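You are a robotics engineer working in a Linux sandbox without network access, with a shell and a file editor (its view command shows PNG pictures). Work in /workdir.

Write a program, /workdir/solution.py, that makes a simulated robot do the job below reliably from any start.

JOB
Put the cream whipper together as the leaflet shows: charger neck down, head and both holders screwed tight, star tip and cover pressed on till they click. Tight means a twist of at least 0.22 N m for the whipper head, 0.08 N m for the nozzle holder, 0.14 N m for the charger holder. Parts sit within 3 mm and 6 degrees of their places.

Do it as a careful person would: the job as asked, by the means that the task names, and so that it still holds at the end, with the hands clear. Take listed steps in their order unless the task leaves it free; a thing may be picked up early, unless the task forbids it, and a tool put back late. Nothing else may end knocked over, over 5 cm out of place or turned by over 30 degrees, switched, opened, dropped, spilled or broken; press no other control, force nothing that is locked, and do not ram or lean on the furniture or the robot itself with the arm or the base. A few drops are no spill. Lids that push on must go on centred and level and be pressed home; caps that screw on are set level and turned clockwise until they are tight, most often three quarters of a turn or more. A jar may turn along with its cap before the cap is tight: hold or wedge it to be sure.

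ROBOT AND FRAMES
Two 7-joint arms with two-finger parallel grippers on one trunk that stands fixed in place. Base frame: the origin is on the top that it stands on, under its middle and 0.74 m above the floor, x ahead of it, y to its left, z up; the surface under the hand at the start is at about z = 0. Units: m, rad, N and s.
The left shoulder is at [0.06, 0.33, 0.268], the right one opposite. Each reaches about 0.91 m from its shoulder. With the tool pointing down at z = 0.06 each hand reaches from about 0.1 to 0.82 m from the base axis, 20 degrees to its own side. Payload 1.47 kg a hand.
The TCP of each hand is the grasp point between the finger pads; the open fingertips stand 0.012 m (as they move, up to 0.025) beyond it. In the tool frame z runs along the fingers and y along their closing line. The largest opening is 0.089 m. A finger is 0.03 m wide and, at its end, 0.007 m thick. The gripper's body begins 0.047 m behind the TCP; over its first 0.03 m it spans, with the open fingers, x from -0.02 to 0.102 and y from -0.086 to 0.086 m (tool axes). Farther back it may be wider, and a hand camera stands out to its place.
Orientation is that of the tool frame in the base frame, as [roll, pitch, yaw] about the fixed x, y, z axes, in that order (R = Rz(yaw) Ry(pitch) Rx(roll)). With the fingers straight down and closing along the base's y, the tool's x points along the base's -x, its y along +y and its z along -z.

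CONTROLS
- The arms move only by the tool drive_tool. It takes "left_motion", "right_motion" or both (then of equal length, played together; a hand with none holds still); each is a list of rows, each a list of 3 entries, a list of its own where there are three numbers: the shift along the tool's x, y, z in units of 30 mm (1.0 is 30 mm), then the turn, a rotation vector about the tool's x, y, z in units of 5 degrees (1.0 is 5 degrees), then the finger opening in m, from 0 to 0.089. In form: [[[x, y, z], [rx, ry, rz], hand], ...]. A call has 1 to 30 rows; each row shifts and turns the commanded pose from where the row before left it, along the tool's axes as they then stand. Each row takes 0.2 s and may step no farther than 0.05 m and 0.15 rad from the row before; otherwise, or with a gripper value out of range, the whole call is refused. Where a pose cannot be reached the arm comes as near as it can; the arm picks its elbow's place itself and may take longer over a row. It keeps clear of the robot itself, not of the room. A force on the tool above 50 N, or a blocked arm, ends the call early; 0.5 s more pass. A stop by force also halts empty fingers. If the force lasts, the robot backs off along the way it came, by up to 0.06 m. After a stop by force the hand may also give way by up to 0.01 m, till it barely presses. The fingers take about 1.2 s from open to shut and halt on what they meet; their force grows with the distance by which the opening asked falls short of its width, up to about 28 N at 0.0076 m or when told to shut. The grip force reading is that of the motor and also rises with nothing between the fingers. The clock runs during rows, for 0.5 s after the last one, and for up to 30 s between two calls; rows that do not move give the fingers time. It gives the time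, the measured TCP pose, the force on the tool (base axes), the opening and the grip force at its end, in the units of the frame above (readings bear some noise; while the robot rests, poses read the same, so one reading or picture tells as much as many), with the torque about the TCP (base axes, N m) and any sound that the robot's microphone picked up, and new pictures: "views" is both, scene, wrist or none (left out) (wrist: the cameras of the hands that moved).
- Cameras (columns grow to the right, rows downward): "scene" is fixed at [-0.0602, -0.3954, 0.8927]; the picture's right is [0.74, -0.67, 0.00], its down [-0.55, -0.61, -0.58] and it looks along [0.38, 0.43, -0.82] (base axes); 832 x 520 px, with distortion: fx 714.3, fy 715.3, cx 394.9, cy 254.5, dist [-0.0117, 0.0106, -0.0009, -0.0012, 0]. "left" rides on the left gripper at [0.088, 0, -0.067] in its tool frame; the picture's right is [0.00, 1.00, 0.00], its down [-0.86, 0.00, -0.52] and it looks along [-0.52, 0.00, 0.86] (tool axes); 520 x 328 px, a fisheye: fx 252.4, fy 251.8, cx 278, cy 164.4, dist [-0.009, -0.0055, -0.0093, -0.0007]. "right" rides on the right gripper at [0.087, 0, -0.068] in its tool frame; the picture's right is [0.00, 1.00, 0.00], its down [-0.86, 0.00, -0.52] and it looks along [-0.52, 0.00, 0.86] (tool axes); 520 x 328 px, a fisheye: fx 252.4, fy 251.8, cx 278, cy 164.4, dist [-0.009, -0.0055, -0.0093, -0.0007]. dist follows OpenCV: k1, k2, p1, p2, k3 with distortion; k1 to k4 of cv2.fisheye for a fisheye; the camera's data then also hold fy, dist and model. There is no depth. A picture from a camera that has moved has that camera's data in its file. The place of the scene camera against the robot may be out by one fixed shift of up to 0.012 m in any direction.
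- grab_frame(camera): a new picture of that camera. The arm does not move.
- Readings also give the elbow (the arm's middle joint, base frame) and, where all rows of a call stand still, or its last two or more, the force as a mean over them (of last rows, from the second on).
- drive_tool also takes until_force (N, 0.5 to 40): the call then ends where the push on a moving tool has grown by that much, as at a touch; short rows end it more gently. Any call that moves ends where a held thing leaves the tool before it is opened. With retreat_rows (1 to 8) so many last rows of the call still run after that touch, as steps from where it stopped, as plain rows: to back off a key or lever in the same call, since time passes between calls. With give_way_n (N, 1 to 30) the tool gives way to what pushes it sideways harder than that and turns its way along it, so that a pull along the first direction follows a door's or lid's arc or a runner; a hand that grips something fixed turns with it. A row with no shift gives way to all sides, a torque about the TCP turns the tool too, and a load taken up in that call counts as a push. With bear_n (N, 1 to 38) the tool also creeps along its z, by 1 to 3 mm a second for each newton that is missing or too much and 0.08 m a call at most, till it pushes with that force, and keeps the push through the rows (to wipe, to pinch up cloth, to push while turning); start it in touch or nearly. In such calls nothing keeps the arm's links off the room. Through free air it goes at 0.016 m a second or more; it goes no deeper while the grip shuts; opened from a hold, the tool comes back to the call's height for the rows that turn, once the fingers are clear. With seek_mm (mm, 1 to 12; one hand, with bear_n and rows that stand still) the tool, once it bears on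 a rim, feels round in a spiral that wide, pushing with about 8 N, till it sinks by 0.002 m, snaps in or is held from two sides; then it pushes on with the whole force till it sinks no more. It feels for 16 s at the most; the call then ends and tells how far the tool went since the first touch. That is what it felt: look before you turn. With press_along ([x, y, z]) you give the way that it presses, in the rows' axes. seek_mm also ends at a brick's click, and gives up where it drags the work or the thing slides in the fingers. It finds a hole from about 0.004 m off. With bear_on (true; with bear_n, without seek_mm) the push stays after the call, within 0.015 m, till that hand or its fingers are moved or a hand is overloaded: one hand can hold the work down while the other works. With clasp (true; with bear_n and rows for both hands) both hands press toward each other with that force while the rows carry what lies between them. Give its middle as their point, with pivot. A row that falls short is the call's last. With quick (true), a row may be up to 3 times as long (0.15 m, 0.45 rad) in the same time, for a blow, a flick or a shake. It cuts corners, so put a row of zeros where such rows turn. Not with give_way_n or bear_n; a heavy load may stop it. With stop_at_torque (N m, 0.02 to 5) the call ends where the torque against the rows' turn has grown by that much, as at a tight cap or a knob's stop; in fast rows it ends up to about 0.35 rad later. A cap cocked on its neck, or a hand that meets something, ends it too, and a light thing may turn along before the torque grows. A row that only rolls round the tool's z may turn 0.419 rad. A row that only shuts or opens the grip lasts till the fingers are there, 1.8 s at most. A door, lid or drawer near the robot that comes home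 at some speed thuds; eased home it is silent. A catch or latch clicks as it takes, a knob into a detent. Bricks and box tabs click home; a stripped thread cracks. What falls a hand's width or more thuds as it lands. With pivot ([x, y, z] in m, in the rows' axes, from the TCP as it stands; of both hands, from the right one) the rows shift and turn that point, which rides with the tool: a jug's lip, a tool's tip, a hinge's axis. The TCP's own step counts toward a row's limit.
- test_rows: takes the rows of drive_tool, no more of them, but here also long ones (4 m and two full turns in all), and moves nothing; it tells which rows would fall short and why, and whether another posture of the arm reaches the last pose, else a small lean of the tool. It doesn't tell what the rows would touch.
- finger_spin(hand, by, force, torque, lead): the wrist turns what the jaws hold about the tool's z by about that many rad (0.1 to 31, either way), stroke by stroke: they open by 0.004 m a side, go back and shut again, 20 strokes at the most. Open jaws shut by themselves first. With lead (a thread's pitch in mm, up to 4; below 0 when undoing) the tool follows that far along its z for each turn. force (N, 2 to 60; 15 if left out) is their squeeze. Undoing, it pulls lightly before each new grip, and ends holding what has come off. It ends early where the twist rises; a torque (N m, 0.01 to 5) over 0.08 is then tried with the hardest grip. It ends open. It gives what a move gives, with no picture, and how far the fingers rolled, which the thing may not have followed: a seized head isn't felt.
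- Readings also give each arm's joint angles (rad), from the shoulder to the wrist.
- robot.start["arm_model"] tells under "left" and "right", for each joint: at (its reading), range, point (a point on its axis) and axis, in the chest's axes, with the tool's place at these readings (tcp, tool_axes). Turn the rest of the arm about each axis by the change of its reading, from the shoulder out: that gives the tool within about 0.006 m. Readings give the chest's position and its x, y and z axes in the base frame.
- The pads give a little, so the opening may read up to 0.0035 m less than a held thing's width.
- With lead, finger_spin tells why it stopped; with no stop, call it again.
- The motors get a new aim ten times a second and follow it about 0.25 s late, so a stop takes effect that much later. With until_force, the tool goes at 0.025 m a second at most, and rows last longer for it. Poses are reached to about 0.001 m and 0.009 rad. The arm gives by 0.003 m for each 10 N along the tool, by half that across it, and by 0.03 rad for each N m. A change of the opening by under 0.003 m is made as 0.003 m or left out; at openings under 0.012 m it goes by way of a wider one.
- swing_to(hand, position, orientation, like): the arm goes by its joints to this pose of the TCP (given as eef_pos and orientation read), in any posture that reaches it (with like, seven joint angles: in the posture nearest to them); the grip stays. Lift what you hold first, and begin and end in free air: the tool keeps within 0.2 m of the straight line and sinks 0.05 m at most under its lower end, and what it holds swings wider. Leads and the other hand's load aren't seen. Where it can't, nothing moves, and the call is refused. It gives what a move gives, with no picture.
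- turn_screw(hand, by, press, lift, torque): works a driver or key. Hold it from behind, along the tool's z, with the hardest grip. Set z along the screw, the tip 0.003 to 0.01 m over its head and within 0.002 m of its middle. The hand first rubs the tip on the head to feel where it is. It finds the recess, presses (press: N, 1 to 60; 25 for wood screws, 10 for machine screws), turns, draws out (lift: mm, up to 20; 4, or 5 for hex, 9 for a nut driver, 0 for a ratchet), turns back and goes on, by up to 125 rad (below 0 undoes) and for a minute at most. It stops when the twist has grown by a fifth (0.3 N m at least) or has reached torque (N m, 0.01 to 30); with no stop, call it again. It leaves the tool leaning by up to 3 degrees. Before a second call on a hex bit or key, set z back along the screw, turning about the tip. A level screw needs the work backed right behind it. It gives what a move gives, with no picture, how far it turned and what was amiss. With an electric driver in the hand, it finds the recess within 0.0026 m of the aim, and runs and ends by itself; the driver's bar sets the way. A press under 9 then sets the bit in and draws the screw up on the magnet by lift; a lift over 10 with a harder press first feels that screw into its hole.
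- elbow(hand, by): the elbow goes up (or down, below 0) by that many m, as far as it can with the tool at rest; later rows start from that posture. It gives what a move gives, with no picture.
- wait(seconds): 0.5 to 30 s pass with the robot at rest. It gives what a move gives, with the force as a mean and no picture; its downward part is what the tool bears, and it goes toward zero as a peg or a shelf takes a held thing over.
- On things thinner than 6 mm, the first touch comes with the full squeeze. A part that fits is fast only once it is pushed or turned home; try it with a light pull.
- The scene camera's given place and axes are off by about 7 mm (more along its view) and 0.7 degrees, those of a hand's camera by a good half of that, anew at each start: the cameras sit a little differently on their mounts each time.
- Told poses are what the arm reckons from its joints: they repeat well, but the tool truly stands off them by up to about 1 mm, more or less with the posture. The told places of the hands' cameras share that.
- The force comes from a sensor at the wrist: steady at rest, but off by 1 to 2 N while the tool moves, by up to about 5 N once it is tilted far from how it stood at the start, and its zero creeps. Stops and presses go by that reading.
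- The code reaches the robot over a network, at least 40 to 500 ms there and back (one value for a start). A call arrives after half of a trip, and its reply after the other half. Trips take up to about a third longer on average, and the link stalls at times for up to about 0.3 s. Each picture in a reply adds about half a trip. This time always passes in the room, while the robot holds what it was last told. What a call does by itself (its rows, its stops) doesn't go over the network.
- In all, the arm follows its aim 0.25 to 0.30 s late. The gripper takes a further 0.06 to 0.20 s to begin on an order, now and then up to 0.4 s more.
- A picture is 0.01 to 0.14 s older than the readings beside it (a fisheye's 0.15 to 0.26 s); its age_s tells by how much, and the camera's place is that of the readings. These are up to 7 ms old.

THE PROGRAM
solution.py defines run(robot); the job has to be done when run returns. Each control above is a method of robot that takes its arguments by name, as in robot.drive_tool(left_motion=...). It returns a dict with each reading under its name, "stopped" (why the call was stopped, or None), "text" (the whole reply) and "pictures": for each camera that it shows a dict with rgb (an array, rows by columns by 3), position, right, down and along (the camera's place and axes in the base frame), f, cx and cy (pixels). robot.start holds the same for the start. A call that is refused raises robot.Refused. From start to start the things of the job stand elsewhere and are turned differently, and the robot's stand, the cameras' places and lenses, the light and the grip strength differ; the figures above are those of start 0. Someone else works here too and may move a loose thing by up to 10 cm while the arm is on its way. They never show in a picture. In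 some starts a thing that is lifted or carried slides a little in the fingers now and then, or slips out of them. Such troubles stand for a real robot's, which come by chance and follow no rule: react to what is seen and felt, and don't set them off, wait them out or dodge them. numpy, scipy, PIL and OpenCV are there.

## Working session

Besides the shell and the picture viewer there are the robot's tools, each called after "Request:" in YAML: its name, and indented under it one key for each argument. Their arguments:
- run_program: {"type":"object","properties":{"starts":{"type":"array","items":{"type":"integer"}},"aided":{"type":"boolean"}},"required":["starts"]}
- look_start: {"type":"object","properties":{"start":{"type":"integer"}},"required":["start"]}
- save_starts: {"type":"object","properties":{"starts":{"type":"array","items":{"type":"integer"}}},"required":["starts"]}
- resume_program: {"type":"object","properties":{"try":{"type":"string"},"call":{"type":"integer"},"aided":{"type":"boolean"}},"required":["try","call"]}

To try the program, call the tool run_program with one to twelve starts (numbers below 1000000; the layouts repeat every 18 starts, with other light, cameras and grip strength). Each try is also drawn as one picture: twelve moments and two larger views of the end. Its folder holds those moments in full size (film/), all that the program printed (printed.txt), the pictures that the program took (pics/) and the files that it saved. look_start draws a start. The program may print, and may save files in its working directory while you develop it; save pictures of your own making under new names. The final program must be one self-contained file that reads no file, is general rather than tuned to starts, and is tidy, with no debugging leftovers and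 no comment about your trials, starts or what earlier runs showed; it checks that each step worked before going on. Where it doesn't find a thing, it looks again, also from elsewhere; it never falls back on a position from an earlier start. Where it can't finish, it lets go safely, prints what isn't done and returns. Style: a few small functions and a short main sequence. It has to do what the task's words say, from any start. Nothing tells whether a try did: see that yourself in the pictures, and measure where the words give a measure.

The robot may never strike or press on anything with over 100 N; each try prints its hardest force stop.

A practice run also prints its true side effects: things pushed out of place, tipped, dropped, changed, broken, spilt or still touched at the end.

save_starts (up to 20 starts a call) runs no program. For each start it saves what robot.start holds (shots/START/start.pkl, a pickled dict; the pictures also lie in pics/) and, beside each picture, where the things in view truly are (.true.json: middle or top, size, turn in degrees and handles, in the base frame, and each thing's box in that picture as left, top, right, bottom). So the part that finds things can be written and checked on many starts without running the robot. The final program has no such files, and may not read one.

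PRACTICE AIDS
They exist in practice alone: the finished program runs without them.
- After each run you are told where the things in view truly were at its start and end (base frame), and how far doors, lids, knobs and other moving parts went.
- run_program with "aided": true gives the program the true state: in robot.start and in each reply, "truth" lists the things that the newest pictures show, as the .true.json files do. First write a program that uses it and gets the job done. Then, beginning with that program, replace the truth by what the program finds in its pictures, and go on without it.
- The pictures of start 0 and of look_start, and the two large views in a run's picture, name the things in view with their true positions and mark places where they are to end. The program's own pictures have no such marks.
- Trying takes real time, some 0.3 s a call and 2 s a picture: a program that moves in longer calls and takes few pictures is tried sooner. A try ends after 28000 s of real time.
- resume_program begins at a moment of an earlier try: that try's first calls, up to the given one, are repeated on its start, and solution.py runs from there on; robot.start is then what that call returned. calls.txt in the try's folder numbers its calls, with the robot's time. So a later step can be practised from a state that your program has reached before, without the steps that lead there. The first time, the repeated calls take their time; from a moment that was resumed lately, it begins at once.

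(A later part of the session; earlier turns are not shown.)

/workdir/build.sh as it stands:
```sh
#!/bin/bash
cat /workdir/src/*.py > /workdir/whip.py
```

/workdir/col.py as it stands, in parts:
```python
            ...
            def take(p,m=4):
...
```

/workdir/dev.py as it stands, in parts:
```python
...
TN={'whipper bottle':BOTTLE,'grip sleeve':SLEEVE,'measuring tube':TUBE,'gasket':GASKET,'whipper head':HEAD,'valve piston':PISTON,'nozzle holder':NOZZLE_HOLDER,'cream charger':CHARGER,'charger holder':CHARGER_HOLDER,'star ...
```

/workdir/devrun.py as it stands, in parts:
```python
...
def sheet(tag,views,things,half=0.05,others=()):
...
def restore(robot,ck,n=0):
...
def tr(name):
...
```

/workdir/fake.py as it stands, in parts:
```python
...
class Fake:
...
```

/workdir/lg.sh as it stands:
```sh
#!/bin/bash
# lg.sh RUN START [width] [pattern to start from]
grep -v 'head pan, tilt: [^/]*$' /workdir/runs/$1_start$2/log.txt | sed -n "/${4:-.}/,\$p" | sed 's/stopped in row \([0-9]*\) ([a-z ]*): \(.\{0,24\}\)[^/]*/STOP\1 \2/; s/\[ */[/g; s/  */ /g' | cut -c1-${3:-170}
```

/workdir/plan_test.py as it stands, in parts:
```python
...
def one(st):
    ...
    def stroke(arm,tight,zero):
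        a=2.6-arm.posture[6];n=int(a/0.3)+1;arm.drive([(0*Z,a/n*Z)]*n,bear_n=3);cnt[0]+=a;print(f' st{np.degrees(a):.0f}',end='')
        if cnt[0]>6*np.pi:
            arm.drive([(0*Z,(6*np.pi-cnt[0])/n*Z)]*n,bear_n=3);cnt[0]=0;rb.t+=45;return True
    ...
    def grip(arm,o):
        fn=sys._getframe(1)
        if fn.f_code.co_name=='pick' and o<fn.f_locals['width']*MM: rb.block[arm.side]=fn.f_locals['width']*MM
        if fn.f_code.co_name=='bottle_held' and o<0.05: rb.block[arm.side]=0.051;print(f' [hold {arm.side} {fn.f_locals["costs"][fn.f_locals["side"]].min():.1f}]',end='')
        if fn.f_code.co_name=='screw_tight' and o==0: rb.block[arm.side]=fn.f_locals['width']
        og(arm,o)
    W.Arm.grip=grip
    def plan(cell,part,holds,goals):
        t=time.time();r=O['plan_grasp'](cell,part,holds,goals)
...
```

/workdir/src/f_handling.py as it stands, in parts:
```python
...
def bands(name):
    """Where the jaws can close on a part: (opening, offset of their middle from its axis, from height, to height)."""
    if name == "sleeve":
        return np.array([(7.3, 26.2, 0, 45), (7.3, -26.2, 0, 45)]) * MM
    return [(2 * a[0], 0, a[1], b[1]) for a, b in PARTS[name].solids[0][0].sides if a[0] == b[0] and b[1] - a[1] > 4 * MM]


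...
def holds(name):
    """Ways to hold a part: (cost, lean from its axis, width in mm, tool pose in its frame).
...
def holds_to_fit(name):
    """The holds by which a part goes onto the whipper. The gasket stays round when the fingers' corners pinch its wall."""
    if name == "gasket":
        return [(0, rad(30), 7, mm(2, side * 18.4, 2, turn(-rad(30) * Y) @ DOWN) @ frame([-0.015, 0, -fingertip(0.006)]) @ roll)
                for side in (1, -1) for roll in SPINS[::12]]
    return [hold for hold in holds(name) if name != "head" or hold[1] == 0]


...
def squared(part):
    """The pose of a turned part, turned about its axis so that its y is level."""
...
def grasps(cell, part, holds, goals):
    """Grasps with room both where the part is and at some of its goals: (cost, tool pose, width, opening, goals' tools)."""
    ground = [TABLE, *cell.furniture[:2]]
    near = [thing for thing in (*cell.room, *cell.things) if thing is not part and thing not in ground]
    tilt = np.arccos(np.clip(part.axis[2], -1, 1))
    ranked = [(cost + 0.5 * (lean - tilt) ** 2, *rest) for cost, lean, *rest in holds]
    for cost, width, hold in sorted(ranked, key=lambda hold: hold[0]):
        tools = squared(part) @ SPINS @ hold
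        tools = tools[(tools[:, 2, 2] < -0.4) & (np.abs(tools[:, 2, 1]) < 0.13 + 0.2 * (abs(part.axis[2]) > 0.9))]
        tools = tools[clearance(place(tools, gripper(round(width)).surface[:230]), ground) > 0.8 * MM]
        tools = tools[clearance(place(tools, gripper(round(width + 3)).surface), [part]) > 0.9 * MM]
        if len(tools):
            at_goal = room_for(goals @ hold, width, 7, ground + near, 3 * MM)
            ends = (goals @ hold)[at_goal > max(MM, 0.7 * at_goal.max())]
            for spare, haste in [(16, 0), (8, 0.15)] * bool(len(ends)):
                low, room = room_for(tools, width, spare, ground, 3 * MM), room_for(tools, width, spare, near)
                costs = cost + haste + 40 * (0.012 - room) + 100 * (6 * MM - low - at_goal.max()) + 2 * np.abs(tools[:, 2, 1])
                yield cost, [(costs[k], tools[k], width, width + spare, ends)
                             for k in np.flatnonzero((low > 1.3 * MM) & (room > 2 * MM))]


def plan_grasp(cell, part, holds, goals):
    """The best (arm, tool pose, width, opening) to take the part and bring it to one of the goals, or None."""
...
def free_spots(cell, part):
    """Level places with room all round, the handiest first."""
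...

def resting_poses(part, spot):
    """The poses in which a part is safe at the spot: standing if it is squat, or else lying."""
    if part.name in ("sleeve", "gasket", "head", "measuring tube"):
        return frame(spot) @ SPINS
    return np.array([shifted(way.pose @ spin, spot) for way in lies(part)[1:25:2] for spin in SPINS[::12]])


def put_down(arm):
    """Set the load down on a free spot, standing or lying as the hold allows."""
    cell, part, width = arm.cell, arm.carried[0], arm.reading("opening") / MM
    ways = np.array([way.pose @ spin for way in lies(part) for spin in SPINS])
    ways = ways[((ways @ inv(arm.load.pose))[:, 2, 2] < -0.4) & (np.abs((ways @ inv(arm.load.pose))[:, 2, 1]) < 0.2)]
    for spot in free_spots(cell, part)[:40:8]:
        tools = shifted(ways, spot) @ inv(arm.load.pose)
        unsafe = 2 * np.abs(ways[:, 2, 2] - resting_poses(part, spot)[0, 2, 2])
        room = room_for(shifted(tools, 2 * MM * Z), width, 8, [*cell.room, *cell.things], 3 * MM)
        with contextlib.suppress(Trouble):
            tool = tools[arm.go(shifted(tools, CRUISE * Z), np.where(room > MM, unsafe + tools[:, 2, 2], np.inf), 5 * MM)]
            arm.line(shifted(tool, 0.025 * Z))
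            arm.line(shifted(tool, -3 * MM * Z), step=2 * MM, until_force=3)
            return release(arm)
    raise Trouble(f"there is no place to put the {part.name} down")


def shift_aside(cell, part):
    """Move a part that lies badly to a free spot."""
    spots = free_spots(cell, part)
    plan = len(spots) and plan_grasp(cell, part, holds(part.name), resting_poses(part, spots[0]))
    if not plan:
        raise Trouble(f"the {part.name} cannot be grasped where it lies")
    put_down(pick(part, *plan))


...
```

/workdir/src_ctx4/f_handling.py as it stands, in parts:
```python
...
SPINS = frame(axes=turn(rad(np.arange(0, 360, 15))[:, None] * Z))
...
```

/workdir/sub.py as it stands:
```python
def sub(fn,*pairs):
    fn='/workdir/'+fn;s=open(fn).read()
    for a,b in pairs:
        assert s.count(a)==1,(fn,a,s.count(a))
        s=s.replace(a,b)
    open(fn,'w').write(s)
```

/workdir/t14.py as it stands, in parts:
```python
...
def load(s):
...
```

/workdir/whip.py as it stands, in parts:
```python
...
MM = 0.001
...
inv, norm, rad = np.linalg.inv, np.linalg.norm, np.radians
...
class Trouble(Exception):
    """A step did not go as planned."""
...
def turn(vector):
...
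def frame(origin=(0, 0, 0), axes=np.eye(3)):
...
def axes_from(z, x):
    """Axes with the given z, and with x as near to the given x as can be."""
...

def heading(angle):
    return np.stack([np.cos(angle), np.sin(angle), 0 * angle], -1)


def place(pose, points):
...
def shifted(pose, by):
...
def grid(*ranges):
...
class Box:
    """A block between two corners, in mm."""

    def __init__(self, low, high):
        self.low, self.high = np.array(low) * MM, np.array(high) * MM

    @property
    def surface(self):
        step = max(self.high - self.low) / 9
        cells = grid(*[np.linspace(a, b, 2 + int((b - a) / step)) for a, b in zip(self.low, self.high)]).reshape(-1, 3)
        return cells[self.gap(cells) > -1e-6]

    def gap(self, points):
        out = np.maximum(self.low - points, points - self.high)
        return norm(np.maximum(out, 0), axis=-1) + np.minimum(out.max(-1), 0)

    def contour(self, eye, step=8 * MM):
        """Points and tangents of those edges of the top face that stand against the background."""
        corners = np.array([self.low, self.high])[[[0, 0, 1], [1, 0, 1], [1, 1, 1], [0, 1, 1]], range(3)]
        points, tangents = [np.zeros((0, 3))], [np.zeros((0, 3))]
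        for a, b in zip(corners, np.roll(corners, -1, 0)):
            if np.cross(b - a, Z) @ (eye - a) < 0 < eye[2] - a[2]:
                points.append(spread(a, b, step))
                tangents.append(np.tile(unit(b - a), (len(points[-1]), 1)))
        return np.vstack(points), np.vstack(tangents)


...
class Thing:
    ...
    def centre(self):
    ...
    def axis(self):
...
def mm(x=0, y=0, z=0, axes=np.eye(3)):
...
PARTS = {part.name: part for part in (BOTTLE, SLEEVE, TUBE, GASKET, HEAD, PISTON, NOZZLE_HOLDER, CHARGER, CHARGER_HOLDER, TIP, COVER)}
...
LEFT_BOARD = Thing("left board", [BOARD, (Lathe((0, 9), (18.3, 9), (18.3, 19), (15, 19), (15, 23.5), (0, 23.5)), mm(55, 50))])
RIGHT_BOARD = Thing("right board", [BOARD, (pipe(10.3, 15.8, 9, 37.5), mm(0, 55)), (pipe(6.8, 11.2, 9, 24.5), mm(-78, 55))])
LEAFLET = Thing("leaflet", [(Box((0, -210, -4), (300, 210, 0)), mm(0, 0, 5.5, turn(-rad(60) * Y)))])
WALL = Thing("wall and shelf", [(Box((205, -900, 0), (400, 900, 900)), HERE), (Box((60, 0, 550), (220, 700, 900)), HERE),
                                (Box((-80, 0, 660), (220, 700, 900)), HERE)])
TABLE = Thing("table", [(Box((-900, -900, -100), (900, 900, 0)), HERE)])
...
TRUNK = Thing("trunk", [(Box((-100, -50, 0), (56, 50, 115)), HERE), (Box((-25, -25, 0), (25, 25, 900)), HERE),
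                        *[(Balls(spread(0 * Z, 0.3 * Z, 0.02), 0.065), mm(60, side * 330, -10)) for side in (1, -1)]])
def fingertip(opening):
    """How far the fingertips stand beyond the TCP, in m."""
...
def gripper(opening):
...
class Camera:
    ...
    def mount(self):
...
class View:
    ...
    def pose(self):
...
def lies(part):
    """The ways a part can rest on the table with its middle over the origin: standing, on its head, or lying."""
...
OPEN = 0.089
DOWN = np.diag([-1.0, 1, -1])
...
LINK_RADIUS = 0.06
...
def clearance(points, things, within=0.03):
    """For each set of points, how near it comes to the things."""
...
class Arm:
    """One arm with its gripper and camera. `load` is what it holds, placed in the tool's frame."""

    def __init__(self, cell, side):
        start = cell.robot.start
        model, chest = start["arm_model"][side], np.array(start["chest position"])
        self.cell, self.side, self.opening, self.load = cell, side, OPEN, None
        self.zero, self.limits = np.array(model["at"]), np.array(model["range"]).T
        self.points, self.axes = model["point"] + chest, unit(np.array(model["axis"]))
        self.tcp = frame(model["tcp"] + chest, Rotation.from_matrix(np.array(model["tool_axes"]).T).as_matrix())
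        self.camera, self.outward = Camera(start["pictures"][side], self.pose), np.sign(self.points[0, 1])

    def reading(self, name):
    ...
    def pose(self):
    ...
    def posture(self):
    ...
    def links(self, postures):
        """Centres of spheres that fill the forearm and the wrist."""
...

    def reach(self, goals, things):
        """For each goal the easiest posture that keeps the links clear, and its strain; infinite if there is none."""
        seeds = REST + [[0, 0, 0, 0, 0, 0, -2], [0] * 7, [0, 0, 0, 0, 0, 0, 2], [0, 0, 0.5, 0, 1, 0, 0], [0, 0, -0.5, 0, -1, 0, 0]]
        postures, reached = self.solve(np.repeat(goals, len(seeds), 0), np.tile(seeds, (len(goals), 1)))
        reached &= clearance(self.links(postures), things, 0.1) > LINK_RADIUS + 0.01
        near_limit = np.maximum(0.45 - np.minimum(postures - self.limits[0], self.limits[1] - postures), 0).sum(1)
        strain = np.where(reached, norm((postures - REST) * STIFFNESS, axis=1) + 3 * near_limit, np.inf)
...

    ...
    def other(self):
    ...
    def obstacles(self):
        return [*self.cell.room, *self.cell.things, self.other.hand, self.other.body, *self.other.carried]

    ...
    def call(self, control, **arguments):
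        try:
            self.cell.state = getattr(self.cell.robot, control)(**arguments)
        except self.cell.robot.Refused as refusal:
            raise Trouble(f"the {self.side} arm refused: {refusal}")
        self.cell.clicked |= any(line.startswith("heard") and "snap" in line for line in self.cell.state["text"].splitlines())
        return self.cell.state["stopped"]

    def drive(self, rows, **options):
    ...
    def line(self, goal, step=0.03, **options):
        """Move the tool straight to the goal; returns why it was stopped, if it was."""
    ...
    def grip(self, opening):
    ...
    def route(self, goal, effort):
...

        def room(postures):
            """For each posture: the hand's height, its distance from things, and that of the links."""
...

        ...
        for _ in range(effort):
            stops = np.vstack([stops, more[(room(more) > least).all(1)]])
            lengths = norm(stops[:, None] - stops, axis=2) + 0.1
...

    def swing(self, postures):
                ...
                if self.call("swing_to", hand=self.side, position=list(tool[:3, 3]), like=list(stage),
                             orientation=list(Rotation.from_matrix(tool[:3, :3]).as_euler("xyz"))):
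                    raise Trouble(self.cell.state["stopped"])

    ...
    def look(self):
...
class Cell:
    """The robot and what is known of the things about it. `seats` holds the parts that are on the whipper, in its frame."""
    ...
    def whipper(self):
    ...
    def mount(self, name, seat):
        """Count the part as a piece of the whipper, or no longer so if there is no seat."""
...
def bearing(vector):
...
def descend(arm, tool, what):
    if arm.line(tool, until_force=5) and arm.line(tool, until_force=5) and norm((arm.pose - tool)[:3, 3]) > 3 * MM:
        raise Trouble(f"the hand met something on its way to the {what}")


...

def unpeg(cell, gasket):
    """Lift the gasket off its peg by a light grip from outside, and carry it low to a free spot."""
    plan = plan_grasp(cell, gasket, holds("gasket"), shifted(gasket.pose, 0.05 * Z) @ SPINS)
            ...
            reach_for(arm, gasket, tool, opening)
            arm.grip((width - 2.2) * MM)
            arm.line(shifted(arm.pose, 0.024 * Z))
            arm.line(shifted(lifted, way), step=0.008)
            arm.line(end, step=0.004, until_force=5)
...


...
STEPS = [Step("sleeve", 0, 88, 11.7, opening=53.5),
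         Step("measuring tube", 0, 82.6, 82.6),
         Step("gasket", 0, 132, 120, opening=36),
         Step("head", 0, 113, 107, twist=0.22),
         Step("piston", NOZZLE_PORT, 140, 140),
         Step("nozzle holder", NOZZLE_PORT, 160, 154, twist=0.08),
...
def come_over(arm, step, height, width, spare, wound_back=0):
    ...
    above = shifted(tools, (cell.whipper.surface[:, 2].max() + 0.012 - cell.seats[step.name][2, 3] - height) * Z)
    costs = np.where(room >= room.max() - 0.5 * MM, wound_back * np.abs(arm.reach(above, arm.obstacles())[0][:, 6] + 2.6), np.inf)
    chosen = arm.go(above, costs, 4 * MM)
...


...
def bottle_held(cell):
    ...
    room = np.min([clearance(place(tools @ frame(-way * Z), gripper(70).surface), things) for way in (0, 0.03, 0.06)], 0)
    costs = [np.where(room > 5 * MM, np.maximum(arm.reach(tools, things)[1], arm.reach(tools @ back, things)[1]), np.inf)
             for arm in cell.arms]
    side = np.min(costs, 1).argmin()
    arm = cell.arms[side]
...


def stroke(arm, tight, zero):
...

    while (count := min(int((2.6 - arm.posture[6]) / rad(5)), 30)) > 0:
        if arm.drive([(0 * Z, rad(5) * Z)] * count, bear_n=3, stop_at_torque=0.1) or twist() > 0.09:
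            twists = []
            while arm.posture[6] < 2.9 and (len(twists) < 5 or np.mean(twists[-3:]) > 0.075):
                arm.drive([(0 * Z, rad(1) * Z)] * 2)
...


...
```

```bash
cd /workdir && ./lg.sh 043 2 230
```

```text
o42 step24 d[0. 0.6] -> 42.5 g1.0 up [1. 0. 18.] 2 [0.043, 0.043] 42.5 carried [1. -1. 19.] 2 [0.043, 0.043] back [0. 0. 0.] 0
o42 step6 d[-0.5 0.6] -> 41.9 g0.1 up [0. 0. 23.] 1 [0.043, 0.043] 41.9 carried [1. 0. 24.] 1 [0.043, 0.043] back [0. 0. 0.] 0
o41.5 step24 d[-0.3 -0.1] -> 41.9 g1.6 up [0. 1. 19.] 1 [0.043, 0.043] 41.6 carried [0. 1. 19.] 1 [0.043, 0.043] back [0. -1. 0.] 0
o41.5 step6 d[0.5 -0.1] -> 41.9 g1.5 up [0. 0. 20.] 0 [0.043, 0.043] 41.6 carried [0. 0. 21.] 0 [0.043, 0.043] back [0. 0. 0.] 0
o42 step2 d[0.1 -0.7] -> 41.9 g0.8 up [-1. 0. 22.] 2 [0.043, 0.043] 41.9 carried [-1. 0. 23.] 2 [0.043, 0.043] back [0. -1. 0.] 0
o42.3 step24 d[0.4 0.1] -> 41.9 g1.5 up [0. -1. 23.] 0 [0.043, 0.043] 41.9 carried [0. -1. 24.] 0 [0.043, 0.043] back [0. 0. 0.] 0
o41 step24 d[-0.2 0.4] -> 41.9 g2.1 up [0. 0. 18.] 0 [0.043, 0.043] 41.2 carried [1. 0. 18.] 0 [0.043, 0.043] back [0. -1. 0.] 0
o41 step50 d[-0.3 -0.1] -> 41.9 g1.5 up [0. -1. 44.] 0 [0.043, 0.043] 41.6 carried [0. -1. 20.] 0 [0.043, 0.043] back [-1. 0. 0.] 0
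o40 step50 d[-0.5 -0.1] -> 41.9 g5.9 up [0. -1. 0.] 0 [0.043, 0.043] 39.2 
o42 step50 d[-0.4 -0.3] -> 42.5 g0.1 up [-1. 1. 0.] 0 [0.043, 0.043] 42.5 
o41.5 step50 d[0.4 -0.3] -> 41.2 g0.2 up [-2. 2. 0.] 0 [0.043, 0.043] 41.2 
o41.5 step2 d[-0. 0.7] -> 41.6 g0.5 up [1. 0. 0.] 0 [0.043, 0.043] 41.2 
o42 step24 d[0.6 0.3] -> 42.5 g0.1 up [0. 0. 0.] 0 [0.043, 0.043] 42.5 
o42 step6 d[0.1 -0.3] -> 42.5 g0.0 up [0. 0. 0.] 0 [0.043, 0.043] 42.5 
o41.5 step24 d[-0.5 0.7] -> 41.2 g0.1 up [0. 0. 0.] 0 [0.043, 0.043] 41.2 
o41.5 step6 d[0. -0.5] -> 41.2 g0.1 up [-1. 1. 0.] 0 [0.043, 0.043] 41.2 
```

```bash
cd /workdir && grep '#22[6-8] ' runs/039_start2/calls_full.txt | cut -c1-120; cat > solution.py <<'EOF'
import sys; sys.path.insert(0,'/workdir')
from devrun import *
import devrun;devrun.P=lambda *a:None
def run(robot):
    c=restore(robot,'/workdir/runs/039_start2/ck_gasket.pkl',227);a=c.arms[0];rng=np.random.default_rng(1)
    try:
        g0=np.array([0.407,0.236,0.022]);T0=frame([0.407,0.236,0.0345],axes_from(-Z,a.pose[:3,0]))
        def st(): a.look();g=tr('gasket');return (g[0]-g0)*1e3,g[1]
        for n in range(14):
            if n: d=rng.uniform(-1,1,2);a.grip(0.058);T=T0@mm(*d,0,turn(Z*rng.uniform(-.5,.5)));a.line(shifted(T,0.025*Z));a.line(T)
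            T=a.pose
            for o in np.arange(42.2,39,-0.5):
                a.grip(0.047);a.grip(o*MM);print(f"{a.reading('opening')*1e3:.1f}g{a.reading('gripper_force')}",end=' ')
                if a.reading('gripper_force')>0.7: break
            U=shifted(T,0.024*Z);s=a.line(U,step=0.004);r=st();print('up',*r,'left' if s else '',f"{a.reading('opening')*1e3:.1f} g{a.reading('gripper_force')}",end=' ')
            a.line(U,step=0.008)
            if r[0][2]>8:
                a.line(shifted(U,0.1*Y),step=0.008);a.line(U,step=0.008);r=st();print('carried',*r,end=' ')
                if r[0][2]<5: print('LOST');break
                a.line(shifted(a.pose,(5.5*Z-r[0])*MM),step=0.003);a.grip(0.058);r=st();print('back',*r[:2],end='')
            T0[:2,3]=g0[:2]+r[0][:2]*MM
            print()
            if norm(r[0])>12: break
    except Exception: traceback.print_exc(file=sys.stdout)
EOF
```

```text
  #226 344s reach_for drive l  p[408.4 238.2  65.6] F[0.5 0.  0.4] Mz-0.010 o58.9 g0 j7 1.37 
  #227 346s reach_for drive l {'until_force': 5} p[408.2 239.   36.3] F[0.6 0.1 0.5] Mz0.000 o58.9 g0 j7 1.33 
  #228 348s unpeg drive l  p[408.1 239.2  36.2] F[0.1 0.3 0.5] Mz-0.010 o42.5 g3 j7 1.33 
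```

Request:
resume_program:
  try: "039_start2"
  call: 227
  aided: true

```text
start 2: the program ran to its end; ended at 684 s after 260 calls; force stops 0; side effects: none; picture: runs/044_start2/film.png
truly, at the start (base frame, m): whipper bottle middle [0.335, 0.017, 0.059], turned -76.0 degrees; grip sleeve middle [0.311, 0.251, 0.032], turned 163.0 degrees; measuring tube middle [0.184, 0.082, 0.019], turned 127.0 degrees; gasket middle [0.407, 0.236, 0.022], turned 96.0 degrees; valve piston middle [0.292, -0.27, 0.028], turned -35.0 degrees; cream charger middle [0.345, -0.213, 0.042], turned -139.0 degrees; whipper head middle [0.396, 0.129, 0.038], turned -128.0 degrees; nozzle holder middle [0.474, -0.146, 0.021], turned -140.0 degrees; charger holder middle [0.395, -0.283, 0.024], turned 131.0 degrees; star tip middle [0.428, -0.203, 0.017], turned 163.0 degrees; tip cover middle [0.294, -0.169, 0.019], turned 96.0 degrees; drying board middle [0.357, 0.181, 0.012], turned -84.0 degrees; leaflet middle [0.63, -0.02, 0.133], turned -90.0 degrees; drying board middle [0.355, -0.215, 0.019], turned -103.0 degrees
truly, at the end (base frame, m): whipper bottle middle [0.335, 0.017, 0.059], turned -76.0 degrees; grip sleeve middle [0.335, 0.017, 0.034], turned 174.0 degrees; measuring tube middle [0.335, 0.018, 0.108], turned 130.0 degrees; gasket middle [0.407, 0.236, 0.022], turned 102.0 degrees; valve piston middle [0.292, -0.27, 0.028], turned -35.0 degrees; cream charger middle [0.345, -0.213, 0.042], turned -139.0 degrees; whipper head middle [0.396, 0.129, 0.038], turned -128.0 degrees; charger holder middle [0.395, -0.283, 0.024], turned 131.0 degrees; star tip middle [0.428, -0.203, 0.017], turned 163.0 degrees; tip cover middle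 [0.294, -0.169, 0.019], turned 96.0 degrees; drying board middle [0.358, 0.181, 0.012], turned -84.0 degrees; leaflet middle [0.63, -0.02, 0.133], turned -90.0 degrees
```

```bash
cd /workdir && ./lg.sh 044 2 230
```

```text
42.5g1.1 up [3. 8. 21.] 28 41.9 g0.5 carried [2. 7. 21.] 28 back [0. -1. 0.] 0
42.5g0.0 41.6g0.7 41.6g0.1 41.6g1.8 up [1. 0. 21.] 3 40.9 g0.3 carried [1. 0. 21.] 3 back [-1. -1. 0.] 0
41.9g0.0 41.9g0.1 41.9g1.4 up [-1. 0. 21.] 5 41.6 g0.1 carried [-2. 0. 21.] 5 back [1. 0. 0.] 0
42.5g0.6 42.5g1.9 up [2. 1. 21.] 2 41.6 g0.3 carried [1. 0. 21.] 3 back [1. 0. 0.] 0
42.5g1.8 up [3. -1. 22.] 4 41.9 g0.5 carried [3. 0. 22.] 4 back [0. 0. 0.] 0
41.9g0.1 41.9g0.1 41.2g1.3 up [0. 0. 21.] 0 41.2 g0.4 carried [1. 0. 22.] 0 back [0. 0. 0.] 0
41.9g0.0 41.9g0.0 41.9g2.1 up [-1. -1. 19.] 6 41.2 g1.1 carried [0. 0. 19.] 7 back [0. 0. 0.] 0
42.5g0.1 41.2g0.5 41.2g0.0 41.2g1.9 up [1. -1. 22.] 3 40.9 g0.5 carried [-1. -1. 22.] 3 back [0. 0. 0.] 0
42.5g0.0 42.5g1.1 up [0. 0. 19.] 1 41.9 g0.6 carried [0. 0. 19.] 1 back [1. 0. 0.] 0
42.5g1.2 up [2. 1. 20.] 3 41.9 g0.8 carried [2. 0. 20.] 3 back [0. 0. 0.] 0
41.9g0.7 42.5g2.4 up [0. 0. 20.] 3 41.6 g0.2 carried [1. 0. 21.] 3 back [0. 0. 0.] 0
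42.5g0.1 41.9g1.4 up [0. 0. 22.] 2 41.6 g1.1 carried [-1. 1. 21.] 2 back [1. 0. 0.] 0
41.9g0.7 41.9g0.4 41.9g1.8 up [0. -1. 21.] 0 41.2 g1.0 carried [1. 0. 20.] 0 back [1. 1. 0.] 0
42.5g0.4 42.5g2.3 up [1. 1. 21.] 0 41.6 g0.7 carried [2. 0. 21.] 0 back [0. 0. 0.] 0
```

```bash
cd /workdir && cp -r src src_ctx5 && python3 - <<'EOF'
from sub import sub
sub('src/d_arms.py',
('self.cell, self.side, self.opening, self.load = cell, side, OPEN, None','self.cell, self.side, self.opening, self.load, self.barred = cell, side, OPEN, None, []'),
('''    """One arm with its gripper and camera. `load` is what it holds, placed in the tool's frame."""''',
 '''    """One arm with its gripper and camera.

    `load` is what it holds, placed in the tool's frame, and `barred` lists the postures that the robot would not take.
    """'''),
('''    @property
    def body(self):
        forearm = self.links(self.posture[None])[0]
''','''    def roll(self, posture):
        """How far the wrist is turned clockwise, as seen from the arm."""
        return -self.outward * posture[..., 6]

    def body(self, posture):
        forearm = self.links(posture[None])[0]
'''),
('self.other.hand, self.other.body, *self.other.carried]','self.other.hand, self.other.body(self.other.posture), *self.other.carried]'),
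('''        reached &= clearance(self.links(postures), things, 0.1) > LINK_RADIUS + 0.01
''','''        reached &= (clearance(self.links(postures), things, 0.1) > LINK_RADIUS + 0.01) & self.allowed(postures)
'''),
('''    def reach(self, goals, things):''','''    def allowed(self, postures):
        return np.all([norm((postures - barred)[:, :6], axis=1) > 0.3 for barred in self.barred], 0)

    def reach(self, goals, things):'''),
('more[(room(more) > least).all(1)]','more[(room(more) > least).all(1) & self.allowed(more)]'),
('''        try:
            self.cell.state = getattr(self.cell.robot, control)(**arguments)
        except self.cell.robot.Refused as refusal:
            raise Trouble(f"the {self.side} arm refused: {refusal}")
''','''        try:
            self.cell.state = getattr(self.cell.robot, control)(**arguments)
        except self.cell.robot.Refused as refusal:
            self.barred += [arguments["like"]] if "like" in arguments else []
            raise Trouble(f"the {self.side} arm refused: {refusal}")
'''),
('''orientation=list(Rotation.from_matrix(tool[:3, :3]).as_euler("xyz"))):''','''orientation=angles_of(tool)):'''),
)
sub('src/a_geometry.py',
('''def heading(angle):''','''def angles_of(pose):
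    """Roll, pitch and yaw."""
    yaw = np.arctan2(pose[1, 0], pose[0, 0])
    rest = turn(-yaw * Z) @ pose[:3, :3]
    return [np.arctan2(-rest[1, 2], rest[1, 1]), np.arctan2(-rest[2, 0], rest[0, 0]), yaw]


def heading(angle):'''))
sub('src/f_handling.py',
('''    if arm.line(tool, until_force=5) and arm.line(tool, until_force=5) and norm((arm.pose - tool)[:3, 3]) > 3 * MM:
        raise Trouble(f"the hand met something on its way to the {what}")
''','''    stopped = arm.line(tool, until_force=5) and arm.line(tool, until_force=5)
    if norm((arm.pose - tool)[:3, 3]) > 3 * MM:
        arm.barred += [] if stopped else [arm.posture]
        raise Trouble(f"the hand did not get to the {what}")
'''),
('''            arm.grip((width - 2.2) * MM)
            arm.line(shifted(arm.pose, 0.024 * Z))
''','''            touch_lightly(arm, width)
            arm.line(shifted(arm.pose, 0.024 * Z), step=0.004)
'''),
('''def unpeg(cell, gasket):''','''def touch_lightly(arm, width):
    """Close the fingers a little farther each time, till they just touch."""
    for short in np.arange(0.6, 4, 0.5):
        arm.grip((width + 4.2) * MM)
        arm.grip((width - short) * MM)
        if arm.reading("gripper_force") > 0.7:
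            return


def unpeg(cell, gasket):'''),
('''"""Lift the gasket off its peg by a light grip from outside, and carry it low to a free spot."""''',
 '''"""Lift the gasket off its peg from outside, so lightly that it stays round, and carry it low to a free spot."""'''))
sub('src/g_steps.py',
('wound_back * np.abs(arm.reach(above, arm.obstacles())[0][:, 6] + 2.6)','wound_back * np.abs(arm.roll(arm.reach(above, arm.obstacles())[0]) + 2.6)'),
('(2.6 - arm.posture[6])','(2.6 - arm.roll(arm.posture))'),('while arm.posture[6] < 2.9','while arm.roll(arm.posture) < 2.9'),
('''    costs = [np.where(room > 5 * MM, np.maximum(arm.reach(tools, things)[1], arm.reach(tools @ back, things)[1]), np.inf)
             for arm in cell.arms]
''','''    above, costs = frame(cell.whipper.pose[:3, 3] + 0.17 * Z, DOWN)[None], []
    for arm in cell.arms:
        worker = arm.other.body(arm.other.reach(above, things)[0][0])
        postures, strains = zip(*[arm.reach(goals, things) for goals in (tools, tools @ back)])
        crowding = 30 * (0.18 - clearance(arm.links(postures[1])[:, :9], [worker], 0.18))
        costs.append(np.where(room > 5 * MM, np.max(strains, 0) + crowding, np.inf))
'''))
sub('plan_test.py',('a=2.6-arm.posture[6]','a=2.6-arm.roll(arm.posture)'),
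('''        og(arm,o)
''','''        og(arm,o)
        if fn.f_code.co_name=='touch_lightly': rb.state[arm.side+'_gripper_force']=1.5
'''),
("print(f' [hold {arm.side} {fn.f_locals[\"costs\"][fn.f_locals[\"side\"]].min():.1f}]',end='')","print(f' [hold {arm.side} az{np.degrees(bearing(-arm.pose[:3,2])):.0f} {np.min(fn.f_locals[\"costs\"],1).round(1)}]',end='')"))
EOF
./build.sh && python3 -c "
from whip import *
for R in Rotation.random(5).as_matrix().tolist()+[(turn(0.3*Z)@turn(np.pi/2*Y)@turn(0.4*X))]:
    R=np.array(R);print(np.abs(Rotation.from_euler('xyz',angles_of(frame(axes=R))).as_matrix()-R).max())" && (OMP_NUM_THREADS=1 OPENBLAS_NUM_THREADS=1 timeout 570 python3 plan_test.py 0 5 6 7 8 12 13 14 > o1.txt 2>&1; grep -c . o1.txt; grep '^==\|<\|hold\|HIT\|short\|route\|none\|Stopped' o1.txt | grep -v '^ *gasket: (none [0-9]s) ([^<]*cpu[0-9]*$' | cut -c1-230 | awk '/^==/{n=0} n++<9')
```

```text
2.7755575615628914e-17
4.440892098500626e-16
2.220446049250313e-16
6.661338147750939e-16
2.220446049250313e-16
1.1102230246251565e-16
111
== 0 cpu 83 calls 740 t 1374
   gasket: (none 0s) (l lean0 z-9 w43+16 0s) (l lean30 z9 w7+16 0s) 330s cpu5 route1 right 1s n0 watch
   head: (l lean0 z15 w57+16 0s) [hold left az50 [2.1 3.7]] st238 st300 st240 st300 st240 558s cpu5 route1 right 1s n0 watch route1 right 0s n0 watch
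   nozzle holder: (r lean75 z15 w22+16 0s) [hold left az50 [2.1 3.7]] st300 st300 st300 st300 847s cpu4
   charger holder: (l lean75 z51 w30+16 0s) [hold left az50 [2.1 3.7]] st297 st297 st297 st297 1130s cpu4
   star tip: (none 3s) (none 5s) <run:1583>fit_part:1551>put_on:1398>fetch:1273>shift_aside:1229>Trouble with the star tip: the star tip cannot be grasped where it lies.
 (none 3s) (none 5s) <run:1583>fit_part:1551>put_on:1398>fetch:1273>shift_aside:1229>Trouble with the star tip: the star tip cannot be grasped where it lies.
 (none 3s) (none 5s) <run:1583>fit_part:1551>put_on:1398>fetch:1273>shift_aside:1229>Trouble with the star tip: the star tip cannot be grasped where it lies.
 (none 3s) (none 5s) <run:1583>fit_part:1551>put_on:1398>fetch:1273>shift_aside:1229>Trouble with the star tip: the star tip cannot be grasped where it lies.
== 5 cpu 70 calls 721 t 1338
   gasket: (none 0s) (l lean0 z-9 w43+16 0s) (l lean30 z9 w7+16 1s) 325s cpu6 route1 right 0s n0 watch route1 right 1s n0 watch
   head: (r lean0 z15 w57+16 0s) [hold left az55 [2.5 3.7]] st232 st300 st240 st300 st240 558s cpu4
   nozzle holder: (l lean75 z15 w22+16 0s) [hold left az55 [2.5 3.7]] st294 st294 st294 st294 837s cpu4
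   charger holder: (l lean75 z51 w30+16 0s) [hold left az55 [2.5 3.7]] st291 st291 st291 st291 1119s cpu7
   star tip: (none 2s) (none 3s) <run:1583>fit_part:1551>put_on:1398>fetch:1273>shift_aside:1229>Trouble with the star tip: the star tip cannot be grasped where it lies.
 (none 2s) (none 3s) <run:1583>fit_part:1551>put_on:1398>fetch:1273>shift_aside:1229>Trouble with the star tip: the star tip cannot be grasped where it lies.
 (none 2s) (none 3s) <run:1583>fit_part:1551>put_on:1398>fetch:1273>shift_aside:1229>Trouble with the star tip: the star tip cannot be grasped where it lies.
 (none 2s) (none 3s) <run:1583>fit_part:1551>put_on:1398>fetch:1273>shift_aside:1229>Trouble with the star tip: the star tip cannot be grasped where it lies.
== 6 cpu 172 calls 649 t 1201
   head: (l lean0 z15 w57+16 0s) [hold left az55 [2.3 inf]] st301 st255 st300 st240 547s cpu4
   nozzle holder: (r lean75 z15 w22+16 0s) [hold left az55 [2.3 inf]] st289 st289 st289 st289 826s cpu3
   charger holder: (r lean75 z51 w30+16 0s) [hold left az55 [2.3 inf]] st300 st300 st300 st300 1111s cpu4
   star tip: (l lean90 z11 w19+16 0s) <run:1583>fit_part:1552>press_home:1442>park:949>park:882>go:865>Trouble with the star tip: the left arm finds no free way.
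 <run:1583>fit_part:1550>take_stock:1535>park:949>park:882>go:865>Trouble with the star tip: the left arm finds no free way.
 <run:1583>fit_part:1550>take_stock:1535>park:949>park:882>go:865>Trouble with the star tip: the left arm finds no free way.
 <run:1583>fit_part:1550>take_stock:1535>park:949>park:882>go:865>Trouble with the star tip: the left arm finds no free way.
 <run:1583>fit_part:1550>take_stock:1535>park:949>park:882>go:865>Trouble with the star tip: the left arm finds no free way.
== 7 cpu 95 calls 748 t 1398
   gasket: (none 0s) (l lean0 z-9 w43+16 0s) (l lean30 z9 w7+16 0s) 309s cpu4 route1 right 0s n0 watch
   head: (l lean0 z15 w57+16 0s) [hold left az60 [2.3 inf]] st293 st240 st300 st240 st300 539s cpu4
   nozzle holder: (l lean90 z17 w22+16 1s) [hold left az60 [2.3 inf]] st291 st291 st291 st291 826s cpu4
   charger holder: (r lean90 z11 w30+8 9s) [hold left az60 [2.3 inf]] st295 st295 st295 st295 1103s cpu13
   star tip: (none 4s) (none 5s) <run:1583>fit_part:1551>put_on:1398>fetch:1273>shift_aside:1229>Trouble with the star tip: the star tip cannot be grasped where it lies.
 (none 3s) (none 5s) <run:1583>fit_part:1551>put_on:1398>fetch:1273>shift_aside:1229>Trouble with the star tip: the star tip cannot be grasped where it lies.
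 (none 3s) (none 5s) <run:1583>fit_part:1551>put_on:1398>fetch:1273>shift_aside:1229>Trouble with the star tip: the star tip cannot be grasped where it lies.
 (none 4s) (none 5s) <run:1583>fit_part:1551>put_on:1398>fetch:1273>shift_aside:1229>Trouble with the star tip: the star tip cannot be grasped where it lies.
== 8 cpu 70 calls 145 t 241
   sleeve: (l lean0 z33 w7+16 1s) 165s cpu4 route1 right 0s n0 watch
   gasket: <run:1583>fit_part:1551>put_on:1398>fetch:1269>locate:1026>look_round:991>park:882>go:865>Trouble with the gasket: the right arm finds no free way.
 <run:1583>fit_part:1550>take_stock:1535>park:949>park:882>go:865>Trouble with the gasket: the right arm finds no free way.
 <run:1583>fit_part:1550>take_stock:1535>park:949>park:882>go:865>Trouble with the gasket: the right arm finds no free way.
 <run:1583>fit_part:1550>take_stock:1535>park:949>park:882>go:865>Trouble with the gasket: the right arm finds no free way.
 <run:1583>fit_part:1550>take_stock:1535>park:949>park:882>go:865>Trouble with the gasket: the right arm finds no free way.
 <run:1583>fit_part:1550>take_stock:1535>park:949>park:882>go:865>Trouble with the gasket: the right arm finds no free way.
 <run:1583>fit_part:1556>Stopped, since the gasket could not be fitted. Not fitted: gasket, head, piston, nozzle holder, charger, charger holder, star tip, cover.
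== 12 cpu 69 calls 239 t 415
   sleeve: (l lean0 z33 w7+16 2s) 156s cpu4 route1 right 1s n0 watch
   measuring tube: (none 5s) (none 5s) <run:1583>fit_part:1551>put_on:1398>fetch:1273>shift_aside:1229>Trouble with the measuring tube: the measuring tube cannot be grasped where it lies.
 (none 5s) (none 4s) <run:1583>fit_part:1551>put_on:1398>fetch:1273>shift_aside:1229>Trouble with the measuring tube: the measuring tube cannot be grasped where it lies.
 (none 5s) (none 4s) <run:1583>fit_part:1551>put_on:1398>fetch:1273>shift_aside:1229>Trouble with the measuring tube: the measuring tube cannot be grasped where it lies.
 (none 5s) (none 4s) <run:1583>fit_part:1551>put_on:1398>fetch:1273>shift_aside:1229>Trouble with the measuring tube: the measuring tube cannot be grasped where it lies.
 (none 5s) (none 4s) <run:1583>fit_part:1551>put_on:1398>fetch:1273>shift_aside:1229>Trouble with the measuring tube: the measuring tube cannot be grasped where it lies.
 (none 5s) (none 4s) <run:1583>fit_part:1551>put_on:1398>fetch:1273>shift_aside:1229>Trouble with the measuring tube: the measuring tube cannot be grasped where it lies.
 <run:1583>fit_part:1556>Stopped, since the measuring tube could not be fitted. Not fitted: measuring tube, gasket, head, piston, nozzle holder, charger, charger holder, star tip, cover.
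== 13 cpu 45 calls 711 t 1297
   gasket: (none 0s) (l lean0 z-9 w43+16 0s) (l lean30 z9 w7+16 0s) 313s cpu6 route1 right 1s n0 watch route1 right 0s n0 watch
   head: (l lean0 z15 w57+16 0s) [hold left az55 [2.5 3.8]] st233 st300 st240 st300 st240 538s cpu4
   piston: (r lean0 z27 w10+16 1s) 587s cpu6 route1 left 1s n0 watch
   nozzle holder: (r lean90 z17 w22+16 1s) [hold left az55 [2.5 3.8]] st295 st295 st295 st295 815s cpu4
   charger holder: (l lean90 z53 w30+16 2s) [hold left az55 [2.5 3.8]] st292 st292 st292 st292 1097s cpu7
== 14 cpu 34 calls 755 t 1368
   head: (l lean0 z15 w57+16 0s) [hold left az60 [2.2 3.6]] st293 st240 st300 st240 st300 562s cpu3
   nozzle holder: (l lean75 z15 w22+16 0s) [hold left az60 [2.2 3.6]] st291 st291 st291 st291 843s cpu3
   charger holder: (r lean75 z51 w30+16 0s) [hold left az60 [2.2 3.6]] st295 st295 st295 st295 1123s cpu3
   cover: (none 3s) (r lean150 z19 w20+16 1s) (r lean90 z17 w20+16 0s) 1362s cpu8The whipper is put together.
```

```bash
cd /workdir && cat > t17.py <<'EOF'
from fake import *
import whip as W
GT=pickle.load(open('gt.pkl','rb'))
def cell_of(st,upto):
    rb=Fake(st);c=Cell(rb);rb.cell=c;G=GT[st];c.furniture=[f.at(p) for f,p in zip((LEFT_BOARD,RIGHT_BOARD,LEAFLET),G['F'])]
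    front=c.furniture[2].pose;c.room=[TABLE,TRUNK,WALL.at(frame(front[:3,3]*[1,1,0],axes_from(Z,front[:3,0])))]
    c.parts={m.name:m.at(G['parts'][m.name]) for m in TN.values()}
    for s in STEPS:
        if s.name==upto: break
        c.mount(s.name,mm(s.x,0,s.seat))
    return c
def top(c,p,extra=(),half=0.12,n=420):
    im=np.full((n,n,3),255,np.uint8);P=[]
    for t in [*c.room[1:],*c.things,*extra]:
        for s,at in t.solids:
            if isinstance(s,Box):
                q=np.vstack([grid(*[np.linspace(a,b,int(min((b-a)/0.002,200))+2) if k!=j else [a,b] for k,(a,b) in enumerate(zip(s.low,s.high))]).reshape(-1,3) for j in range(3)])
            else: q=s.surface
            P.append(np.c_[place(t.pose@at,q),np.full(len(q),t is p)])
    P=np.vstack(P);P=P[(P[:,2]<0.13)&(P[:,2]>=0)];P=P[np.argsort(P[:,2])]
    for x,y,z,me in P:
        u,v=int(n/2-(y-p.centre[1])/half*n/2),int(n/2-(x-p.centre[0])/half*n/2)
        if 0<=u<n and 0<=v<n: cv2.circle(im,(u,v),2,(255,0,0) if me else tuple(int(k) for k in cv2.applyColorMap(np.uint8([[min(z/0.1,1)*255]]),cv2.COLORMAP_VIRIDIS)[0,0][::-1]),-1)
    return im
if __name__=='__main__':
    ims=[]
    for st,n in[(0,'star tip'),(5,'star tip'),(7,'star tip'),(12,'measuring tube'),(12,'star tip'),(8,'charger holder')]:
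        c=cell_of(st,n);p=c.parts[n];ims.append(top(c,p));print(st,n,p.centre*1e3,p.axis)
    geo.sheet(ims,3,'v/a.png')
EOF
python3 t17.py
```

```text
0 star tip [ 518.7  -244.78    9.25] [-0.43  0.89 -0.14]
5 star tip [ 227.13 -158.42   17.96] [-0.53  0.84 -0.13]
7 star tip [397.85 -48.31  10.2 ] [-1.    0.01 -0.07]
12 measuring tube [497.51 255.71  20.46] [0.99 0.04 0.14]
12 star tip [ 366.71 -291.43    9.3 ] [-0.98 -0.1  -0.16]
8 charger holder [207.7   -4.86  17.09] [-0.99  0.11  0.  ]
```

View /workdir/v/a.png

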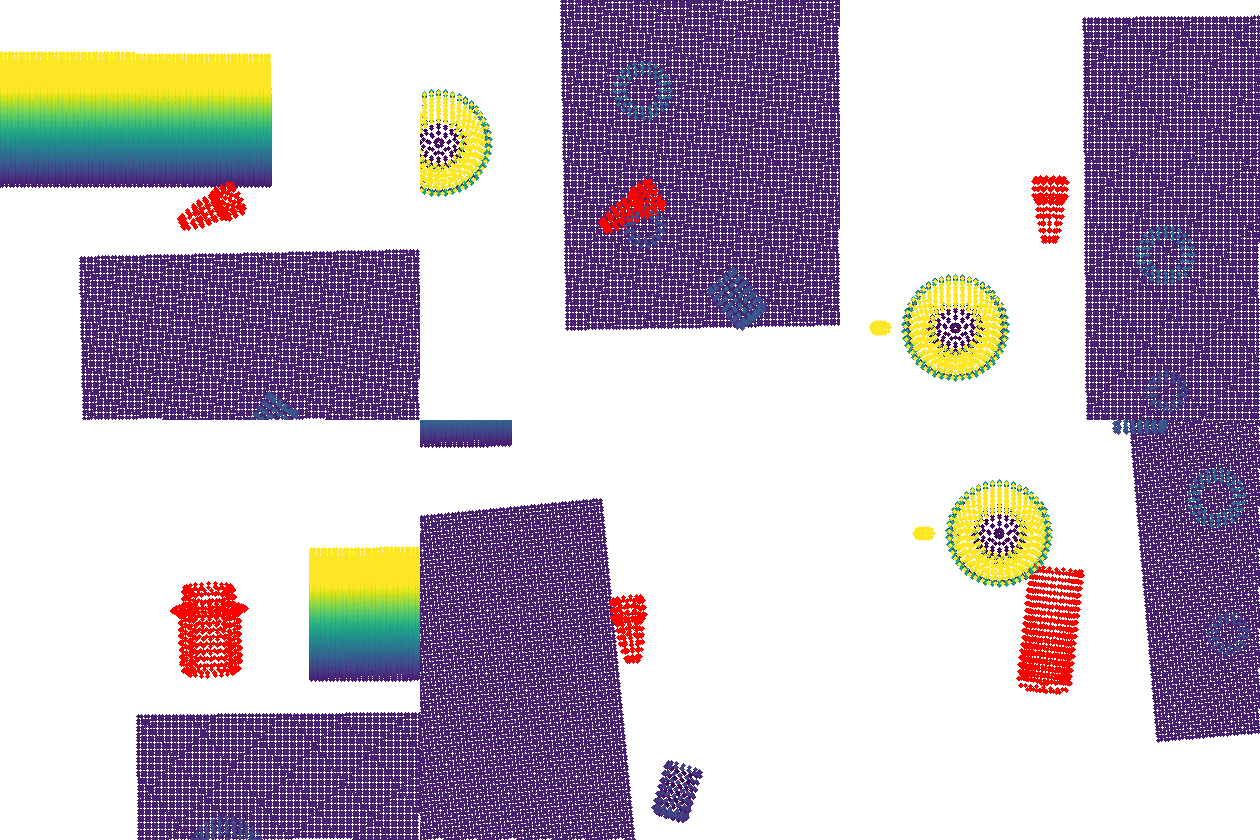

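```bash
cd /workdir && python3 - <<'EOF'
from sub import sub
sub('src/f_handling.py',
('''    return [(2 * a[0], 0, a[1], b[1]) for a, b in PARTS[name].solids[0][0].sides if a[0] == b[0] and b[1] - a[1] > 4 * MM]
''','''    return [(a[0] + b[0], 0, a[1], b[1]) for a, b in PARTS[name].solids[0][0].sides if abs(a[0] - b[0]) < MM and b[1] - a[1] > 4 * MM]
'''),
('''    return [hold for hold in holds(name) if name != "head" or hold[1] == 0]
''','''    return [hold for hold in holds(name) if (name != "head" or hold[1] == 0) and (name != "star tip" or hold[2] > 19)]


def end_holds(name):
    """Ways to hold a lying part from end to end."""
    solid = PARTS[name].solids[0][0]
    return [(0.8 + 30 * abs(aside) - 30 * deep, np.pi / 2, solid.height / MM,
             frame((-deep, aside, solid.height / 2), np.array([-Y, Z, -X]).T) @ frame(-fingertip(solid.height) * Z))
            for aside in np.arange(-12, 13, 4) * MM for deep in np.arange(2 * MM, solid.radius, 2 * MM)]
'''),
('(np.abs(tools[:, 2, 1]) < 0.13 + 0.2 * (abs(part.axis[2]) > 0.9))]','(np.abs(tools[:, 2, 1]) < 0.33)]'),
('''def resting_poses(part, spot):
    """The poses in which a part is safe at the spot: standing if it is squat, or else lying."""
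    if part.name in ("sleeve", "gasket", "head", "measuring tube"):
        return frame(spot) @ SPINS
    return np.array([shifted(way.pose @ spin, spot) for way in lies(part)[1:25:2] for spin in SPINS[::12]])


''',''),
('''        unsafe = 2 * np.abs(ways[:, 2, 2] - resting_poses(part, spot)[0, 2, 2])
''',''),
('''    for spot in free_spots(cell, part)[:40:8]:
''','''    unsafe = 2 * np.abs(ways[:, 2, 2] - (part.name in ("sleeve", "gasket", "head", "measuring tube")))
    for spot in free_spots(cell, part)[:40:8]:
'''),
('''    """Set the load down on a free spot, standing or lying as the hold allows."""''','''    """Set the load down on a free spot, as far as the hold allows standing if it is squat and lying if it is slim."""'''),
('''    spots = free_spots(cell, part)
    plan = len(spots) and plan_grasp(cell, part, holds(part.name), resting_poses(part, spots[0]))
''','''    goals = frame(free_spots(cell, part)[:1] + 0.01 * Z) @ SPINS @ frame(-part.centre * [1, 1, 0]) @ squared(part)
    plan = plan_grasp(cell, part, holds(part.name) + end_holds(part.name), goals)
'''),
('(np.abs((ways @ inv(arm.load.pose))[:, 2, 1]) < 0.2)]','(np.abs((ways @ inv(arm.load.pose))[:, 2, 1]) < 0.33)]'))
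EOF
./build.sh; cat > t18.py <<'EOF'
from t17 import *
import sys
from multiprocessing import Pool
def one(a):
    st,n=a;c=cell_of(st,n);p=c.parts[n];s=next(s for s in STEPS if s.name==n);t=time.time()
    r=plan_grasp(c,p,holds_to_fit(n),c.whipper.pose@mm(s.x,0,s.rest)@SPINS);k='fit'
    if not r:
        goals = frame(free_spots(c, p)[:1] + 0.01 * Z) @ SPINS @ frame(-p.centre * [1, 1, 0]) @ squared(p);k='aside'
        r = plan_grasp(c, p, holds(n) + end_holds(n), goals)
    if not r: return f'{st} {n} NONE {time.time()-t:.0f}s',None
    h=inv(p.pose)@r[1]@frame(fingertip(r[2]*MM)*Z)
    return f'{st} {n} {k} {r[0].side} lean{np.degrees(np.arccos(-h[2,2].clip(-1,1))):.0f} z{h[2,3]*1e3:.0f} w{r[2]:.0f}+{r[3]-r[2]:.0f} tilt{r[1][2,1]:.2f} {time.time()-t:.0f}s',(top(c,p,[gripper(round(r[3])).at(r[1])]) if k=='aside' else None)
with Pool(2) as pool: R=pool.map(one,[(st,s.name) for st in range(18) for s in STEPS if s.name!='gasket'],1)
for t,im in R:
    if 'fit' not in t or '+8' in t or 'tilt0.2' in t or 'tilt-0.2' in t or int(t.split()[-1][:-1])>5: print(t)
geo.sheet([im for t,im in R if im is not None][:12],4,'v/a.png')
EOF
OMP_NUM_THREADS=1 OPENBLAS_NUM_THREADS=1 python3 t18.py
```

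```text
0 star tip NONE 14s
3 measuring tube fit left lean75 z54 w29+16 tilt0.27 3s
3 charger holder fit left lean75 z49 w30+16 tilt0.25 1s
4 measuring tube fit right lean45 z50 w29+16 tilt-0.00 6s
5 star tip aside left lean90 z18 w36+16 tilt-0.13 7s
5 cover fit right lean120 z17 w20+16 tilt-0.01 25s
7 charger holder fit right lean90 z11 w30+8 tilt-0.01 11s
7 star tip aside right lean90 z18 w36+16 tilt-0.07 10s
8 measuring tube fit left lean75 z54 w29+16 tilt-0.26 3s
8 cover fit right lean60 z13 w20+16 tilt0.01 12s
9 sleeve fit right lean30 z39 w7+16 tilt-0.00 6s
9 nozzle holder fit right lean90 z15 w22+16 tilt-0.01 6s
9 star tip fit left lean90 z13 w19+8 tilt0.01 2s
11 piston fit right lean15 z32 w10+16 tilt0.00 13s
12 measuring tube fit left lean75 z54 w29+16 tilt0.26 6s
12 nozzle holder fit left lean105 z25 w22+16 tilt-0.00 7s
12 star tip aside left lean90 z18 w36+16 tilt-0.16 6s
12 cover fit left lean75 z23 w20+16 tilt0.25 13s
13 star tip fit right lean120 z19 w19+8 tilt-0.27 5s
13 cover fit right lean90 z15 w20+8 tilt0.01 7s
14 cover aside right lean150 z17 w20+16 tilt0.00 3s
15 sleeve fit right lean30 z39 w7+16 tilt0.00 6s
15 star tip fit left lean105 z13 w19+16 tilt0.27 2s
```

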